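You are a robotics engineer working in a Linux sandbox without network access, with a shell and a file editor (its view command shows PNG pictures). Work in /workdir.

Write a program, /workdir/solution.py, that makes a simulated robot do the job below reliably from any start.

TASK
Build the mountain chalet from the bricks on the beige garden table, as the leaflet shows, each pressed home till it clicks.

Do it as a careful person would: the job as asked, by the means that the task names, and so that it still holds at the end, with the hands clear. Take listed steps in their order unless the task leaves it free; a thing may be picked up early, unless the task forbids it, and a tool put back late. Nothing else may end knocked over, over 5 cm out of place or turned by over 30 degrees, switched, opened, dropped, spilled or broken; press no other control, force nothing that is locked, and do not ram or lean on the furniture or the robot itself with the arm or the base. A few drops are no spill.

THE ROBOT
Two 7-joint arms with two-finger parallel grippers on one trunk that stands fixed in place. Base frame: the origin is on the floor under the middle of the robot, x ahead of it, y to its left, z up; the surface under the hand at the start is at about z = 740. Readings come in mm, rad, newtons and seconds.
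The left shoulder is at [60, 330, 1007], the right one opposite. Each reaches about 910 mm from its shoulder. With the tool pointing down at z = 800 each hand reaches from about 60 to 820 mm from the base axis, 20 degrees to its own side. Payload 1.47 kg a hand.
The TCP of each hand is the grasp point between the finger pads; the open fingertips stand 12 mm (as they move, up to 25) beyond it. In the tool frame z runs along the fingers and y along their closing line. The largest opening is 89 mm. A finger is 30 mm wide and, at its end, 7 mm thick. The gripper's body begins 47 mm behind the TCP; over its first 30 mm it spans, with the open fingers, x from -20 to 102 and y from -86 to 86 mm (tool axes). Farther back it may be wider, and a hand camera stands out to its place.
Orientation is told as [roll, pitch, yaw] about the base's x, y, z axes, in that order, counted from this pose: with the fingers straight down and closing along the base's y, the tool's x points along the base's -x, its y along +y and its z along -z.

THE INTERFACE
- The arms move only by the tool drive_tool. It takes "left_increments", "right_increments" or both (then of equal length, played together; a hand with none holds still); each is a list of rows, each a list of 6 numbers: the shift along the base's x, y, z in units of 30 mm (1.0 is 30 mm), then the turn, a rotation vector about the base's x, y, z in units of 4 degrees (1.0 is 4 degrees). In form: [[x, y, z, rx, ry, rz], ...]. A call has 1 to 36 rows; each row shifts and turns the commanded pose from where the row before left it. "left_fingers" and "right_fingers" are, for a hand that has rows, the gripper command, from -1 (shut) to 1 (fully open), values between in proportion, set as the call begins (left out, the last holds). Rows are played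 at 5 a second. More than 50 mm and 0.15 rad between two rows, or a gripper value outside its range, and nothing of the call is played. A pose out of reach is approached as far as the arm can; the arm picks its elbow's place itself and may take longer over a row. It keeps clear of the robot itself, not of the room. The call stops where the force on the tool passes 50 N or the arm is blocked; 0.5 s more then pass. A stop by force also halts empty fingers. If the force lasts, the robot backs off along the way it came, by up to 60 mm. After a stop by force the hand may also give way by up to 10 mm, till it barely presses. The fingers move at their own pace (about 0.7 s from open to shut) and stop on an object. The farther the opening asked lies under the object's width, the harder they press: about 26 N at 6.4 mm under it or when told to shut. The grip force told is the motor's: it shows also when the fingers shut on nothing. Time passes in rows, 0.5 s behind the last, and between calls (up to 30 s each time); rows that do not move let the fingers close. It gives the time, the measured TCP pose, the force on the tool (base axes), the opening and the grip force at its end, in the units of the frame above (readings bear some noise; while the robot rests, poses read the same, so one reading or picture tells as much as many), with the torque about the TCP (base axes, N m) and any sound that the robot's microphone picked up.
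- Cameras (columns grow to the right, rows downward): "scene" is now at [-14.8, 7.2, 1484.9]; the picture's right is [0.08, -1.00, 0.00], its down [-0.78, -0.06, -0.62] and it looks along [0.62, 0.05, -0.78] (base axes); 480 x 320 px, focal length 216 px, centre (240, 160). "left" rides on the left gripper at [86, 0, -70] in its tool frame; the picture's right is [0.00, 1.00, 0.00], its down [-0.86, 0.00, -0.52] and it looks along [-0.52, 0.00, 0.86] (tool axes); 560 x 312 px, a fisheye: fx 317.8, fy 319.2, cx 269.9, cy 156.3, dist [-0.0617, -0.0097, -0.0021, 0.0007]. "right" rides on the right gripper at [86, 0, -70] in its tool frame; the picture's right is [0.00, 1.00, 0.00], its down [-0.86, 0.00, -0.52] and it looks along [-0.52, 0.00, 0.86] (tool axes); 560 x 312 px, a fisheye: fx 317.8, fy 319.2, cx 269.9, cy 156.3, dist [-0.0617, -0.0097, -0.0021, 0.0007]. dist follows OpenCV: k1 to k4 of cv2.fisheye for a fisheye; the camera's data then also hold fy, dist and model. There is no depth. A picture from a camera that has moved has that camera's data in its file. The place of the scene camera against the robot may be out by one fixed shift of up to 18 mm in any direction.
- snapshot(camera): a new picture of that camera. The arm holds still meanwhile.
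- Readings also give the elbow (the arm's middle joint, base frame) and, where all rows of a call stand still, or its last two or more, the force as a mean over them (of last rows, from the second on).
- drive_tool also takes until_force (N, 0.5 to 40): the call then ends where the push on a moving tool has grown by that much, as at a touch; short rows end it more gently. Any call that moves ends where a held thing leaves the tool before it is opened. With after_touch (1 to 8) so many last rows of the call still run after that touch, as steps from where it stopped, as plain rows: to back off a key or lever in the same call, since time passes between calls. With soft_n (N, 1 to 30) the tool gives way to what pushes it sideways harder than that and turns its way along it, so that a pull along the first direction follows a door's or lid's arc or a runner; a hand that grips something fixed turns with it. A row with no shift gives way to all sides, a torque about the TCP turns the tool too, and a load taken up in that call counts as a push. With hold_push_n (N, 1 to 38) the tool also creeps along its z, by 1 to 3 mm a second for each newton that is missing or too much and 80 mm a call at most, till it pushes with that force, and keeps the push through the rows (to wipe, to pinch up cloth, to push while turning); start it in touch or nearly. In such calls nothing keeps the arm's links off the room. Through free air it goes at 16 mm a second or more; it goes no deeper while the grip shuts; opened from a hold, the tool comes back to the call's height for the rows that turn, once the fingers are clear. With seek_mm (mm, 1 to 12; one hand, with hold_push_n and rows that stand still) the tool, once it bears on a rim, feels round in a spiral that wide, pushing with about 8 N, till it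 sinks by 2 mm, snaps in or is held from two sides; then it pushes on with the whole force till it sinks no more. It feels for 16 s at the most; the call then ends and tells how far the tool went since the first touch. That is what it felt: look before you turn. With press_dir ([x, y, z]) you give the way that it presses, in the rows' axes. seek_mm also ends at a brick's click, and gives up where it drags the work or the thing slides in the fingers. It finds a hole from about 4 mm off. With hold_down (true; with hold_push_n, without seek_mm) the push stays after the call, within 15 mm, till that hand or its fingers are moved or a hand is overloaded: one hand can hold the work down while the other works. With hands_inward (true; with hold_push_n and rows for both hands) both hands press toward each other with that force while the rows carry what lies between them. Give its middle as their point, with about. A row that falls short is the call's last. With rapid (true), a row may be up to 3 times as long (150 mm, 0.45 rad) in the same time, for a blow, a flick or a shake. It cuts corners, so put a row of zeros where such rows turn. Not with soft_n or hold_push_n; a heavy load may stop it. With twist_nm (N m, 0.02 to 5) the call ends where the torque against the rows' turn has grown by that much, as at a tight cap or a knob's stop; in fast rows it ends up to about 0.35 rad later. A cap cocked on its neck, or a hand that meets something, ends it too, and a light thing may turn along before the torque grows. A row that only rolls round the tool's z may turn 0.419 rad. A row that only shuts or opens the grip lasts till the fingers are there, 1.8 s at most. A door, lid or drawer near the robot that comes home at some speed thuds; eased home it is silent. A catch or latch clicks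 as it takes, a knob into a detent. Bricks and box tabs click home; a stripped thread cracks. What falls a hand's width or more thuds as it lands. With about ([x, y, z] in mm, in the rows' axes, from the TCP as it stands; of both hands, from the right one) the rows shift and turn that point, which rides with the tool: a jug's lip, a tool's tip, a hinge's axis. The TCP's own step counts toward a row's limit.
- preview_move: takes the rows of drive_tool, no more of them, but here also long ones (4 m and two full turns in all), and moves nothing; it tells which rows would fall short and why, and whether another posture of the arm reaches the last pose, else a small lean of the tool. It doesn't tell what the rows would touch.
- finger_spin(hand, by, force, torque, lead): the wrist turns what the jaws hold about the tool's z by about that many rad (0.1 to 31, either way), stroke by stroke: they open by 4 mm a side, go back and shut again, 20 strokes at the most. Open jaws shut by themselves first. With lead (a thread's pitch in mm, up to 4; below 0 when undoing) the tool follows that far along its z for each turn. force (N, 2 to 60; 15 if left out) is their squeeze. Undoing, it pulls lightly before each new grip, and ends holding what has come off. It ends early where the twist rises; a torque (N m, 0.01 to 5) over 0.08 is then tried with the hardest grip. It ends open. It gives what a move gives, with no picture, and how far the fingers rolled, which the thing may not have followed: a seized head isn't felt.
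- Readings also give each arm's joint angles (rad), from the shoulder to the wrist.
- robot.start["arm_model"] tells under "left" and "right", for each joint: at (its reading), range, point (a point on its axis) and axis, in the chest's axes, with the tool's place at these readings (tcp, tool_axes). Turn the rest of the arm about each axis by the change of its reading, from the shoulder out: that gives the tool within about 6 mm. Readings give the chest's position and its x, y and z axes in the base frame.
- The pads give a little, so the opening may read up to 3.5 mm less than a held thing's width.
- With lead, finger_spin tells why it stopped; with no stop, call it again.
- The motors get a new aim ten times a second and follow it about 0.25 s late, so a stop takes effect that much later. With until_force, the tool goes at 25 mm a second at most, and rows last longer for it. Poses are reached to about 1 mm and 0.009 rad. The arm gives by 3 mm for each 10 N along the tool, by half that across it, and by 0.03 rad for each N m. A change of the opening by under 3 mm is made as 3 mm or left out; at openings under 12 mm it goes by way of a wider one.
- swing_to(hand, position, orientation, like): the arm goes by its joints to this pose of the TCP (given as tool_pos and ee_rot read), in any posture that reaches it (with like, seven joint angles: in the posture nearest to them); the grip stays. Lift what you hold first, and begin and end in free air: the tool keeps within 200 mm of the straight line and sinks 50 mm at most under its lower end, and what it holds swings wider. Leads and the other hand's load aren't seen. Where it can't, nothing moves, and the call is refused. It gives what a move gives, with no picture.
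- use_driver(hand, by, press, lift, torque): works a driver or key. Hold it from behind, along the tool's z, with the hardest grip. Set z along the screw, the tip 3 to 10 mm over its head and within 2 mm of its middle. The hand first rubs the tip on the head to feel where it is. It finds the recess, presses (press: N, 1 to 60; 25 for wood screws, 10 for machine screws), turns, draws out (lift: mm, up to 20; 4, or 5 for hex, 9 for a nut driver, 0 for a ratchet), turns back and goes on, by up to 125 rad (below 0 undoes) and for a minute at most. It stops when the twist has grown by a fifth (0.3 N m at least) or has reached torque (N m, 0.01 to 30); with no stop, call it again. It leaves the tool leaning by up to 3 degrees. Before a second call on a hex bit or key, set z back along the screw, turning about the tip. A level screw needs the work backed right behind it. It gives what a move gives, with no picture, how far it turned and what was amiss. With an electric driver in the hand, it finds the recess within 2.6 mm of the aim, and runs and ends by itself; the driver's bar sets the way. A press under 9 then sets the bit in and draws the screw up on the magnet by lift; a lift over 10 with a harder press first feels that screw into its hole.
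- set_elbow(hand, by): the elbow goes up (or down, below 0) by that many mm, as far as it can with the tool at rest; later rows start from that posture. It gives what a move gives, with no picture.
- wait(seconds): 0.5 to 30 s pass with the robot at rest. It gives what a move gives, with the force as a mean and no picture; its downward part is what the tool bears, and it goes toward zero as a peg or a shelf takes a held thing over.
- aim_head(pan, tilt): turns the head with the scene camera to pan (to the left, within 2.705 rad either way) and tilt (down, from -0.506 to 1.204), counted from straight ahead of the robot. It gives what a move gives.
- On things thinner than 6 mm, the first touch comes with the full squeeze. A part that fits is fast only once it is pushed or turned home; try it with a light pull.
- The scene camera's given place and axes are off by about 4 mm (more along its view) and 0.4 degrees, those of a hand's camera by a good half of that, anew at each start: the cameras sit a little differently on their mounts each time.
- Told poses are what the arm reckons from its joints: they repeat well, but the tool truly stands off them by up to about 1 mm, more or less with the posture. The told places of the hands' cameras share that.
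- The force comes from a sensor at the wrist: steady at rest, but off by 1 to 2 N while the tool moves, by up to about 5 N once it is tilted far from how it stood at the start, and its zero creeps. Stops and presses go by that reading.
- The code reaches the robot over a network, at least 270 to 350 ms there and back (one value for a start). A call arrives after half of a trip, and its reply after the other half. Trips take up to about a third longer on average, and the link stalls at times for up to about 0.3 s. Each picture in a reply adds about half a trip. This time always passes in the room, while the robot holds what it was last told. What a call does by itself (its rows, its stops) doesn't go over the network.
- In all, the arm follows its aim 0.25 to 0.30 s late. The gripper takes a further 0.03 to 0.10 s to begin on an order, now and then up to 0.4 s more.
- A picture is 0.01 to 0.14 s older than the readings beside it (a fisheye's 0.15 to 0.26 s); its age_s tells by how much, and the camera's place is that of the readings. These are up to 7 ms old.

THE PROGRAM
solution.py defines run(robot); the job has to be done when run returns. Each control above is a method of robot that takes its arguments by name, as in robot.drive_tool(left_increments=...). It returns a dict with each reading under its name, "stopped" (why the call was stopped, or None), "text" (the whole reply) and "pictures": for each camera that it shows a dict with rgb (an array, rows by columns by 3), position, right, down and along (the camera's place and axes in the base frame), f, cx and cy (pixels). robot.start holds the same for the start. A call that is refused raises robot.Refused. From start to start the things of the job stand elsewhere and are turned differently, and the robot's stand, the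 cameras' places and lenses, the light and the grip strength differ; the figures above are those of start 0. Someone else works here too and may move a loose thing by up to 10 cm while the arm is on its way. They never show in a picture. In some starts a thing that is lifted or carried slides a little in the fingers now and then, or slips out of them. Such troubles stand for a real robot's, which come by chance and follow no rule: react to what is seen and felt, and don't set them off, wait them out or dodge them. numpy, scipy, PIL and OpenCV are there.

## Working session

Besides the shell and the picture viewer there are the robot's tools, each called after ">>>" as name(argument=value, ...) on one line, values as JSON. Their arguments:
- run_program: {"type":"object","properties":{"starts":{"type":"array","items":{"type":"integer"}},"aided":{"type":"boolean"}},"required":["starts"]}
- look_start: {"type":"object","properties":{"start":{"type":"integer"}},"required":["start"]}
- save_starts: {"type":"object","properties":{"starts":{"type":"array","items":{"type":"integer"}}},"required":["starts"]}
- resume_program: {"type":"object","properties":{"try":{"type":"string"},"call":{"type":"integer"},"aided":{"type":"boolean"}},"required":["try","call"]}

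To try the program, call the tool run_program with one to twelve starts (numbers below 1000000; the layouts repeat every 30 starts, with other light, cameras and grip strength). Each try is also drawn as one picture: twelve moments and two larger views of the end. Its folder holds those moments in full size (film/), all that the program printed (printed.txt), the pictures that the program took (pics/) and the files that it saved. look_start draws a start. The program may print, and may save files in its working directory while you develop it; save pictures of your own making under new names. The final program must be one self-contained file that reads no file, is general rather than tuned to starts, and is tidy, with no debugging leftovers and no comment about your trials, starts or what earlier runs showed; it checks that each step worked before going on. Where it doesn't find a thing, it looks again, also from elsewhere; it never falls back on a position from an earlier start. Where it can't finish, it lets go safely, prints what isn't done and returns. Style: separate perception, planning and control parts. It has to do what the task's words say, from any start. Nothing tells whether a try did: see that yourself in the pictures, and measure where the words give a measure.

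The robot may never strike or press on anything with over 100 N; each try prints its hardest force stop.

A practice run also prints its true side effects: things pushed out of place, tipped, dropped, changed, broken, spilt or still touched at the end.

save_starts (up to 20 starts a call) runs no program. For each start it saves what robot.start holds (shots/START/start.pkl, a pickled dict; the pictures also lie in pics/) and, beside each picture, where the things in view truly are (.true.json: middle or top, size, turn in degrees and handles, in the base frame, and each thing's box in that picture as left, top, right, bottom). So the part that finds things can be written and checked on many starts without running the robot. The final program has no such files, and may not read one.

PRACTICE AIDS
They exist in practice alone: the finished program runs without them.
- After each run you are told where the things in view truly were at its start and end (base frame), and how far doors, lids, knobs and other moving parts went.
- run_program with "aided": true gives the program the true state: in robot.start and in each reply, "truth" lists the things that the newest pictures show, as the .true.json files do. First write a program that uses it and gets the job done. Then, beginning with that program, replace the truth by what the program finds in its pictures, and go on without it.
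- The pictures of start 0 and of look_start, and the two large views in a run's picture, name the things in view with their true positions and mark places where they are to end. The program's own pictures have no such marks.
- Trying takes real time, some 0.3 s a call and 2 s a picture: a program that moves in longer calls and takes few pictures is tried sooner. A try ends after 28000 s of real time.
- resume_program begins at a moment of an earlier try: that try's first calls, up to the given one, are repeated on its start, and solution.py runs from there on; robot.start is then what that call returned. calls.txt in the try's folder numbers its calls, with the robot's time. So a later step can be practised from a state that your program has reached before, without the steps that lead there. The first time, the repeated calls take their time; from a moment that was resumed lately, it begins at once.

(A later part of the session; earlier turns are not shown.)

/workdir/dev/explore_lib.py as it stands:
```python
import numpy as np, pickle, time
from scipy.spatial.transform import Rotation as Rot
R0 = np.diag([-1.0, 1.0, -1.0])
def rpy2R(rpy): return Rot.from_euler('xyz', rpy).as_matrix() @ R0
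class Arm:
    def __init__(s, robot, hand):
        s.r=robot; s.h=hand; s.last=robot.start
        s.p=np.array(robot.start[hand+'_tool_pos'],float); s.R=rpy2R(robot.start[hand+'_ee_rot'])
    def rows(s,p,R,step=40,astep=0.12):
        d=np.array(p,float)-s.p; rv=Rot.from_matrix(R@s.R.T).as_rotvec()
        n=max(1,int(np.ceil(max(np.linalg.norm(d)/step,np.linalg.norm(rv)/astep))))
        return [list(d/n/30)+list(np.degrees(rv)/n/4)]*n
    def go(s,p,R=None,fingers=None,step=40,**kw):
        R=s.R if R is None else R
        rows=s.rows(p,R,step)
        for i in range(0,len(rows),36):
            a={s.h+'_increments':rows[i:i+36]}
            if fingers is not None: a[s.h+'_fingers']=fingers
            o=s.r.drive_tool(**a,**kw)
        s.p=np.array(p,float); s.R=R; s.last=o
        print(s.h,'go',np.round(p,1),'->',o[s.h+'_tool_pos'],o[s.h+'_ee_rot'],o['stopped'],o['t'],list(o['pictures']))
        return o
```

>>> run_program(starts=[0])

```text
start 0: the program ran to its end; ended at 29 s after 21 calls; force stops 0; side effects: none; picture: runs/004_start0/film.png
truly, at the start (base frame, mm): green base plate middle [604.0, -111.0, 745.0], turned 97.0 degrees; grey two-by-three brick middle [581.0, 401.0, 752.0], turned 31.0 degrees; brown two-by-three brick middle [450.0, 43.0, 752.0], turned -89.0 degrees; grey two-by-three brick middle [525.0, 155.0, 752.0], turned 139.0 degrees; white two-by-three brick middle [555.0, 476.0, 752.0], turned -164.0 degrees; blue two-by-three brick middle [451.0, -311.0, 752.0], turned 43.0 degrees; white two-by-three brick middle [676.0, 196.0, 752.0], turned -126.0 degrees; brown two-by-three brick middle [692.0, 304.0, 752.0], turned 30.0 degrees; brown two-by-three brick middle [441.0, -239.0, 752.0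], turned 164.0 degrees; red two-by-three sloped brick middle [725.0, -265.0, 752.0], turned 173.0 degrees; red two-by-three sloped brick middle [628.0, 330.0, 752.0], turned -166.0 degrees; yellow two-by-three brick middle [456.0, -146.0, 752.0], turned 154.0 degrees; red two-by-three sloped brick middle [472.0, 289.0, 752.0], turned -69.0 degrees; red two-by-three sloped brick middle [809.0, 322.0, 752.0], turned -143.0 degrees; red two-by-three sloped brick middle [544.0, 51.0, 752.0], turned 79.0 degrees; red two-by-three sloped brick middle [633.0, 109.0, 752.0], turned 158.0 degrees
truly, at the end (base frame, mm): green base plate middle [604.0, -111.0, 745.0], turned 97.0 degrees; grey two-by-three brick middle [581.0, 401.0, 752.0], turned 31.0 degrees; brown two-by-three brick middle [450.0, 43.0, 752.0], turned -89.0 degrees; grey two-by-three brick middle [525.0, 155.0, 752.0], turned 139.0 degrees; white two-by-three brick middle [555.0, 476.0, 752.0], turned -164.0 degrees; blue two-by-three brick middle [451.0, -311.0, 752.0], turned 43.0 degrees; white two-by-three brick middle [676.0, 196.0, 752.0], turned -126.0 degrees; brown two-by-three brick middle [692.0, 304.0, 752.0], turned 30.0 degrees; brown two-by-three brick middle [441.0, -239.0, 752.0], turned 164.0 degrees; red two-by-three sloped brick middle [725.0, -265.0, 752.0], turned 173.0 degrees; red two-by-three sloped brick middle [628.0, 330.0, 752.0], turned -166.0 degrees; yellow two-by-three brick middle [456.0, -146.0, 752.0], turned 154.0 degrees; red two-by-three sloped brick middle [472.0, 289.0, 752.0], turned -69.0 degrees; red two-by-three sloped brick middle [809.0, 322.0, 752.0], turned -143.0 degrees; red two-by-three sloped brick middle [544.0, 51.0, 752.0], turned 79.0 degrees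; red two-by-three sloped brick middle [633.0, 109.0, 752.0], turned 158.0 degrees
left go [ 450  480 1017] -> [449.7, 479.8, 1017.4] [-0.002, -0.004, 0.0] None 1.7 []
right go [ 607.1   30.  1009.3] -> [607.1, 29.7, 1009.3] [-0.003, -0.627, -0.004] None 4.0 []
taken
right go [ 770.9 -110.  1031.1] -> [770.6, -109.4, 1030.6] [-0.002, -0.627, -0.002] None 6.7 []
taken
right go [ 770.9   30.  1031.1] -> [770.7, 30.4, 1031.2] [-0.002, -0.627, -0.002] None 9.7 []
taken
right go [ 770.9  170.  1031.1] -> [770.8, 60.1, 1030.2] [0.0, -0.627, -0.002] None 12.1 []
taken
right go [735.9 170.  951.1] -> [735.6, 61.8, 950.5] [-0.002, -0.627, -0.002] None 15.0 []
taken
right go [735.9  30.  951.1] -> [734.7, -76.7, 950.2] [-0.002, -0.628, -0.002] None 18.0 []
taken
right go [ 735.9 -110.   951.1] -> [734.9, -217.4, 950.3] [-0.002, -0.628, -0.004] None 20.3 []
taken
right go [705.9 -90.  881.1] -> [705.5, -198.4, 880.6] [-0.002, -0.628, -0.002] None 22.9 []
taken
right go [705.9  30.  881.1] -> [705.0, -80.7, 880.2] [-0.002, -0.628, -0.002] None 25.7 []
taken
right go [705.9 130.  881.1] -> [705.0, 20.6, 880.6] [-0.002, -0.628, -0.002] None 28.5 []
taken
t: 28.5
left_tool_pos: [449.7, 480.0, 1017.1]
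left_ee_rot: [0.0, -0.002, 0.002]
left_ft_force: [0.2, 0.2, 0.5]
left_ft_torque: [-0.03, 0.02, 0.0]
left_opening: 88.8
left_grip_force: 0.0
left_joint angles: [1.229, -0.894, -1.136, 2.047, -0.785, 1.573, -2.848]
left_elbow: [33.1, 548.0, 1208.0]
right_tool_pos: [705.0, 20.6, 880.6]
right_ee_rot: [-0.002, -0.628, -0.002]
right_ft_force: [-0.2, -0.5, -0.6]
right_ft_torque: [0.07, -0.07, 0.04]
right_opening: 88.8
right_grip_force: 0.0
right_joint angles: [0.86, 0.73, -0.403, 1.541, -0.229, 0.398, -2.327]
right_elbow: [225.9, -168.0, 1193.0]
right joints allow a turn about the tool's z of: [6.109, -1.047]
chest position: [0.0, -0.1, 1006.9]
chest axes: [[1.0, 0.0, 0.0], [0.0, 1.0, 0.0], [0.0, 0.0, 1.0]]
head pan, tilt: [0.082, 0.901]
```

```bash
cd /workdir; ls runs/004_start0 runs/004_start0/pics; cat runs/004_start0/calls.txt | cut -c1-300; python3 -c "
import pickle,numpy as np,cv2
P=pickle.load(open('runs/004_start0/leaf.pkl','rb'))
ims=[p['rgb'][::-1,::-1,::-1] for p in P]
W=np.vstack([np.hstack(ims[i*3:i*3+3]) for i in range(3)])
cv2.imwrite('v/leaf.png',W)
"
```

```text
runs/004_start0:
calls.txt
film
film.png
leaf.pkl
pics
printed.txt
solution.py

runs/004_start0/pics:
000_left.json
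000_left.png
000_right.json
000_right.png
000_scene.json
000_scene.png
003_right.json
003_right.png
006_right.json
006_right.png
008_right.json
008_right.png
011_right.json
011_right.png
013_right.json
013_right.png
016_right.json
016_right.png
018_right.json
018_right.png
020_right.json
020_right.png
023_right.json
023_right.png
026_right.json
026_right.png
1 1.7 s drive_tool
2 4.0 s drive_tool
3 4.3 s snapshot
4 6.7 s drive_tool
5 7.1 s snapshot
6 9.7 s drive_tool
7 10.0 s snapshot
8 12.1 s drive_tool
9 12.4 s snapshot
10 15.0 s drive_tool
11 15.3 s snapshot
12 18.0 s drive_tool
13 18.3 s snapshot
14 20.3 s drive_tool
15 20.7 s snapshot
16 22.9 s drive_tool
17 23.3 s snapshot
18 25.7 s drive_tool
19 26.1 s snapshot
20 28.5 s drive_tool
21 28.8 s snapshot
```

View /workdir/v/leaf.png

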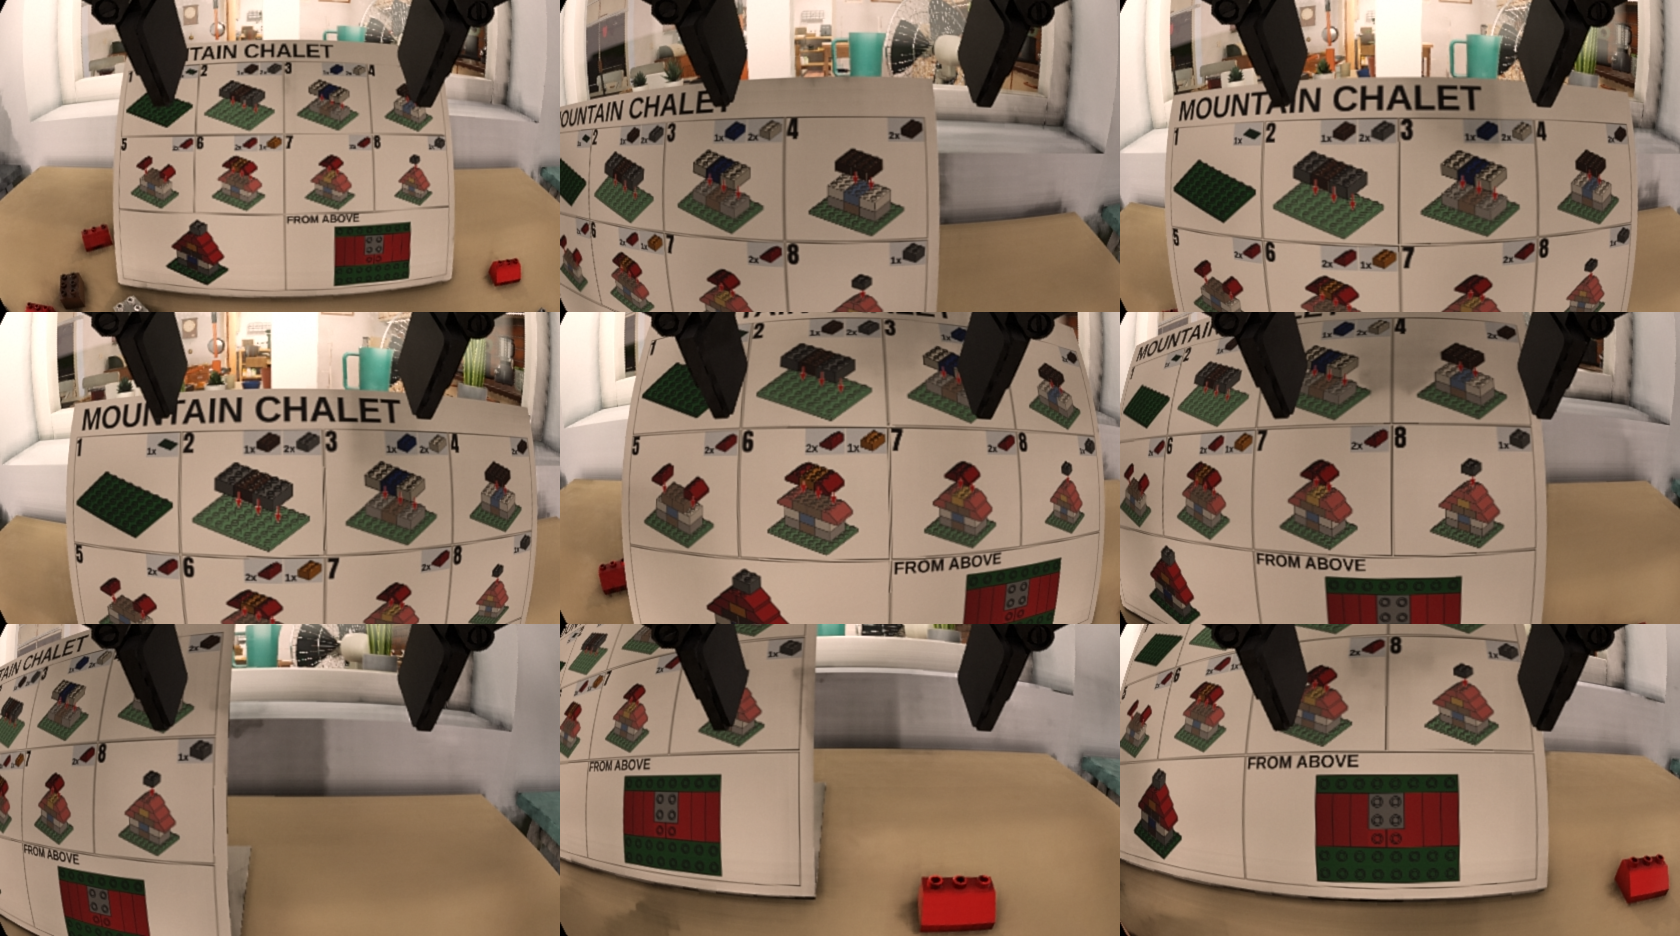

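```bash
cd /workdir; cat > dev/cam.py <<'EOF'
import numpy as np, cv2
def project(c,P):
    P=np.asarray(P,float)-np.asarray(c['position'])
    x=P@np.asarray(c['right']);y=P@np.asarray(c['down']);z=P@np.asarray(c['along'])
    if 'dist' in c:
        r=np.hypot(x,y); th=np.arctan2(r,z); k=c['dist']; t2=th*th
        td=th*(1+t2*(k[0]+t2*(k[1]+t2*(k[2]+t2*k[3])))); s=td/np.maximum(r,1e-9)
        return np.stack([c['cx']+c['f']*x*s,c['cy']+c['fy']*y*s],-1)
    return np.stack([c['cx']+c['f']*x/z,c['cy']+c['f']*y/z],-1)
def ray(c,uv):
    uv=np.asarray(uv,float)
    x=(uv[...,0]-c['cx'])/c['f'];y=(uv[...,1]-c['cy'])/c.get('fy',c['f'])
    if 'dist' in c:
        td=np.hypot(x,y);th=td.copy();k=c['dist']
        for _ in range(12):
            t2=th*th; th=td/(1+t2*(k[0]+t2*(k[1]+t2*(k[2]+t2*k[3]))))
        s=np.sin(th)/np.maximum(td,1e-9); v=np.stack([x*s,y*s,np.cos(th)],-1)
    else:
        v=np.stack([x,y,np.ones_like(x)],-1); v/=np.linalg.norm(v,axis=-1,keepdims=True)
    return v@np.array([c['right'],c['down'],c['along']])
def tri(obs):
    A=np.zeros((3,3));b=np.zeros(3)
    for c,uv in obs:
        d=ray(c,uv);M=np.eye(3)-np.outer(d,d);A+=M;b+=M@np.asarray(c['position'])
    return np.linalg.solve(A,b)
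EOF
python3 -c "
import sys;sys.path.insert(0,'dev')
from cam import *;import pickle
P=pickle.load(open('runs/004_start0/leaf.pkl','rb'))
def o(i,x,y): return (P[i],(559-(x-(i%3)*560),311-(y-(i//3)*312)))
print(tri([o(0,284,208),o(4,891,556),o(5,1253,553),o(8,1245,757)]))
print(tri([o(0,283,62),o(1,665,123),o(2,1398,116),o(3,324,428)]))
print(tri([o(0,197,135),o(2,1263,241),o(3,180,556),o(4,739,428)]))
print(tri([o(0,452,279),o(7,814,896),o(8,1547,888)]))
"
```

```text
[785.21247032  34.37463775 824.81591036]
[869.92896953  36.55754906 976.03187546]
[822.59281308 134.76217436 901.0552602 ]
[ 740.62133973 -176.74561028  743.06433352]
```

```bash
cd /workdir; cat dev/explore_lib.py > solution.py; cat >> solution.py <<'EOF'
def run(robot):
    A=Arm(robot,'right'); L=Arm(robot,'left')
    L.go([400,620,1017])
    R=Rot.from_euler('y',-29.5,degrees=True).as_matrix()@R0
    n=np.array([-0.87,0,0.49]); off=R@np.array([86,0,-70.])
    pics=[]
    def shot(A,c,d):
        o=A.go(np.array(c)+n*d-off,R); A.p=np.array(o[A.h+'_tool_pos'])
        o=robot.snapshot(camera=A.h); pics.append(o['pictures'][A.h])
    for c in [(849,-115,940),(849,-15,940),(849,85,940),(805,85,862),(805,-15,862),(805,-115,862),(763,-65,785)]:
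        shot(A,c,148)
    A.go([600,-100,1000]);A.go([450,-450,1000],R0)
    L.go([600,200,1050],R)
    for c in [(849,185,940),(805,185,862),(763,135,785)]:
        shot(L,c,148)
    L.go([600,200,1000])
    # close looks at bricks
    for c in [(628,330),(525,155),(604,-111)]:
        L.go([c[0]-20,c[1],870],R0)
        o=robot.snapshot(camera='left'); pics.append(o['pictures']['left'])
    pickle.dump(pics,open('leaf.pkl','wb'))
EOF
```

```text
(no output)
```

>>> run_program(starts=[0])

```text
start 0: the program ran to its end; ended at 50 s after 31 calls; force stops 0; side effects: none; picture: runs/005_start0/film.png
truly, at the start (base frame, mm): green base plate middle [604.0, -111.0, 745.0], turned 97.0 degrees; grey two-by-three brick middle [581.0, 401.0, 752.0], turned 31.0 degrees; brown two-by-three brick middle [450.0, 43.0, 752.0], turned -89.0 degrees; grey two-by-three brick middle [525.0, 155.0, 752.0], turned 139.0 degrees; white two-by-three brick middle [555.0, 476.0, 752.0], turned -164.0 degrees; blue two-by-three brick middle [451.0, -311.0, 752.0], turned 43.0 degrees; white two-by-three brick middle [676.0, 196.0, 752.0], turned -126.0 degrees; brown two-by-three brick middle [692.0, 304.0, 752.0], turned 30.0 degrees; brown two-by-three brick middle [441.0, -239.0, 752.0], turned 164.0 degrees; red two-by-three sloped brick middle [725.0, -265.0, 752.0], turned 173.0 degrees; red two-by-three sloped brick middle [628.0, 330.0, 752.0], turned -166.0 degrees; yellow two-by-three brick middle [456.0, -146.0, 752.0], turned 154.0 degrees; red two-by-three sloped brick middle [472.0, 289.0, 752.0], turned -69.0 degrees; red two-by-three sloped brick middle [809.0, 322.0, 752.0], turned -143.0 degrees; red two-by-three sloped brick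 middle [544.0, 51.0, 752.0], turned 79.0 degrees; red two-by-three sloped brick middle [633.0, 109.0, 752.0], turned 158.0 degrees
truly, at the end (base frame, mm): green base plate middle [604.0, -111.0, 745.0], turned 97.0 degrees; grey two-by-three brick middle [581.0, 401.0, 752.0], turned 31.0 degrees; brown two-by-three brick middle [450.0, 43.0, 752.0], turned -89.0 degrees; grey two-by-three brick middle [525.0, 155.0, 752.0], turned 139.0 degrees; blue two-by-three brick middle [451.0, -311.0, 752.0], turned 43.0 degrees; white two-by-three brick middle [676.0, 196.0, 752.0], turned -126.0 degrees; brown two-by-three brick middle [692.0, 304.0, 752.0], turned 30.0 degrees; brown two-by-three brick middle [441.0, -239.0, 752.0], turned 164.0 degrees; red two-by-three sloped brick middle [725.0, -265.0, 752.0], turned 173.0 degrees; red two-by-three sloped brick middle [628.0, 330.0, 752.0], turned -166.0 degrees; yellow two-by-three brick middle [456.0, -146.0, 752.0], turned 154.0 degrees; red two-by-three sloped brick middle [472.0, 289.0, 752.0], turned -69.0 degrees; red two-by-three sloped brick middle [809.0, 322.0, 752.0], turned -143.0 degrees; red two-by-three sloped brick middle [544.0, 51.0, 752.0], turned 79.0 degrees; red two-by-three sloped brick middle [633.0, 109.0, 752.0], turned 158.0 degrees; grey two-by-two brick middle [615.0, -265.0, 752.0], turned -164.0 degrees
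left go [ 400  620 1017] -> [401.1, 619.1, 1017.0] [0.0, 0.0, 0.002] None 3.3 []
right go [ 829.6 -115.   993.9] -> [829.7, -114.7, 995.7] [0.0, -0.515, 0.0] None 6.9 []
right go [829.6 -15.  993.9] -> [829.2, -80.7, 993.4] [0.0, -0.515, 0.0] None 8.8 []
right go [829.6  85.  993.9] -> [828.2, -78.4, 993.5] [0.0, -0.517, 0.0] None 11.2 []
right go [785.6  85.  915.9] -> [809.8, -15.4, 961.4] [0.002, -0.517, 0.0] None 14.0 []
right go [785.6 -15.  915.9] -> [785.7, -13.6, 916.8] [0.0, -0.514, 0.0] None 16.6 []
right go [ 785.6 -115.   915.9] -> [783.9, -112.5, 914.8] [0.004, -0.515, 0.004] None 18.6 []
right go [743.6 -65.  838.9] -> [745.0, -68.6, 840.2] [0.0, -0.515, -0.002] None 21.4 []
right go [ 600 -100 1000] -> [599.7, -99.8, 998.9] [-0.002, -0.515, 0.0] None 24.0 []
right go [ 450 -450 1000] -> [449.8, -448.1, 999.6] [0.005, 0.0, -0.005] None 27.6 []
left go [ 600  200 1050] -> [600.7, 201.6, 1050.8] [0.0, -0.509, -0.002] None 31.7 []
left go [829.6 185.  993.9] -> [830.4, 186.6, 995.4] [0.002, -0.516, -0.002] None 34.6 []
left go [785.6 185.  915.9] -> [785.9, 183.2, 915.6] [0.002, -0.515, -0.002] None 37.4 []
left go [743.6 135.  838.9] -> [743.4, 134.8, 838.7] [0.002, -0.516, 0.0] None 39.4 []
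left go [ 600  200 1000] -> [600.0, 200.4, 1000.1] [0.002, -0.518, -0.002] None 42.0 []
left go [608 330 870] -> [608.0, 330.2, 870.4] [-0.005, -0.002, -0.003] None 44.0 []
left go [505 155 870] -> [504.9, 155.7, 870.4] [-0.002, -0.004, -0.002] None 46.6 []
left go [ 584 -111  870] -> [568.4, -60.6, 870.3] [0.0, 0.0, -0.005] None 49.3 []
```

```bash
cd /workdir; python3 -c "
import sys;sys.path.insert(0,'dev')
from cam import *;import pickle
P=pickle.load(open('runs/005_start0/leaf.pkl','rb'))+pickle.load(open('runs/004_start0/leaf.pkl','rb'))
a=np.array([785.2,34.4,824.8]);b=np.array([869.9,36.6,976.0]);c=np.array([822.6,134.8,901.1])
up=(b-a)/np.linalg.norm(b-a); n=np.cross(c-a,up); n/=np.linalg.norm(n); 
if n[0]>0:n=-n
rt=np.cross(up,n); print(up,n,rt)
def rect(p,u,v,w=110,h=95,s=7):
    U,V=np.meshgrid(np.arange(-w/2,w/2,1/s)+u,v-np.arange(-h/2,h/2,1/s))
    X=a+U[...,None]*rt+V[...,None]*up
    uv=project(p,X).astype(np.float32)
    im=cv2.remap(p['rgb'],uv[...,0],uv[...,1],cv2.INTER_CUBIC).astype(float)
    return (255*np.clip(im/np.array([215,185,165.]),0,1)**0.7).astype(np.uint8)[...,::-1]
def best(u,v):
    X=a+u*rt+v*up
    sc=[]
    for p in P:
        uv=project(p,np.array([X,X+rt,X+up])); m=min(np.linalg.norm(uv[1]-uv[0]),np.linalg.norm(uv[2]-uv[0]))
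        ok=60<uv[0,0]<500 and 60<uv[0,1]<215
        sc.append(m*ok)
    print(u,v,np.argmax(sc),max(sc))
    return P[int(np.argmax(sc))]
pan=[rect(best(u,v),u,v) for v in (130,43) for u in (-150,-50,50,150)]+[rect(best(u,-43),u,-43) for u in (-100,100)]
cv2.imwrite('v/p1.png',np.vstack([np.hstack(pan[0:2]),np.hstack(pan[2:4])]))
cv2.imwrite('v/p2.png',np.vstack([np.hstack(pan[4:6]),np.hstack(pan[6:8])]))
cv2.imwrite('v/p3.png',np.hstack(pan[8:10]))
cv2.imwrite('v/b.png',cv2.resize(np.vstack([p['rgb'][::-1,::-1,::-1] for p in P[10:13]]),None,fx=2,fy=2,interpolation=cv2.INTER_CUBIC))
"
```

```text
[0.48868698 0.01269317 0.87236685] [-0.87118725 -0.04687284  0.4887082 ] [ 0.04709356 -0.99882021 -0.01184802]
-150 130 7 2.236507858309015
-50 130 16 1.4908161957629655
50 130 2 1.7507121763325002
150 130 0 2.0306826159295737
-150 43 8 2.2424811401797937
-50 43 17 1.5541827251336933
50 43 4 2.093557442941527
150 43 5 2.0375862109385428
-100 -43 9 2.205466352077173
100 -43 6 2.0915352161522867
```

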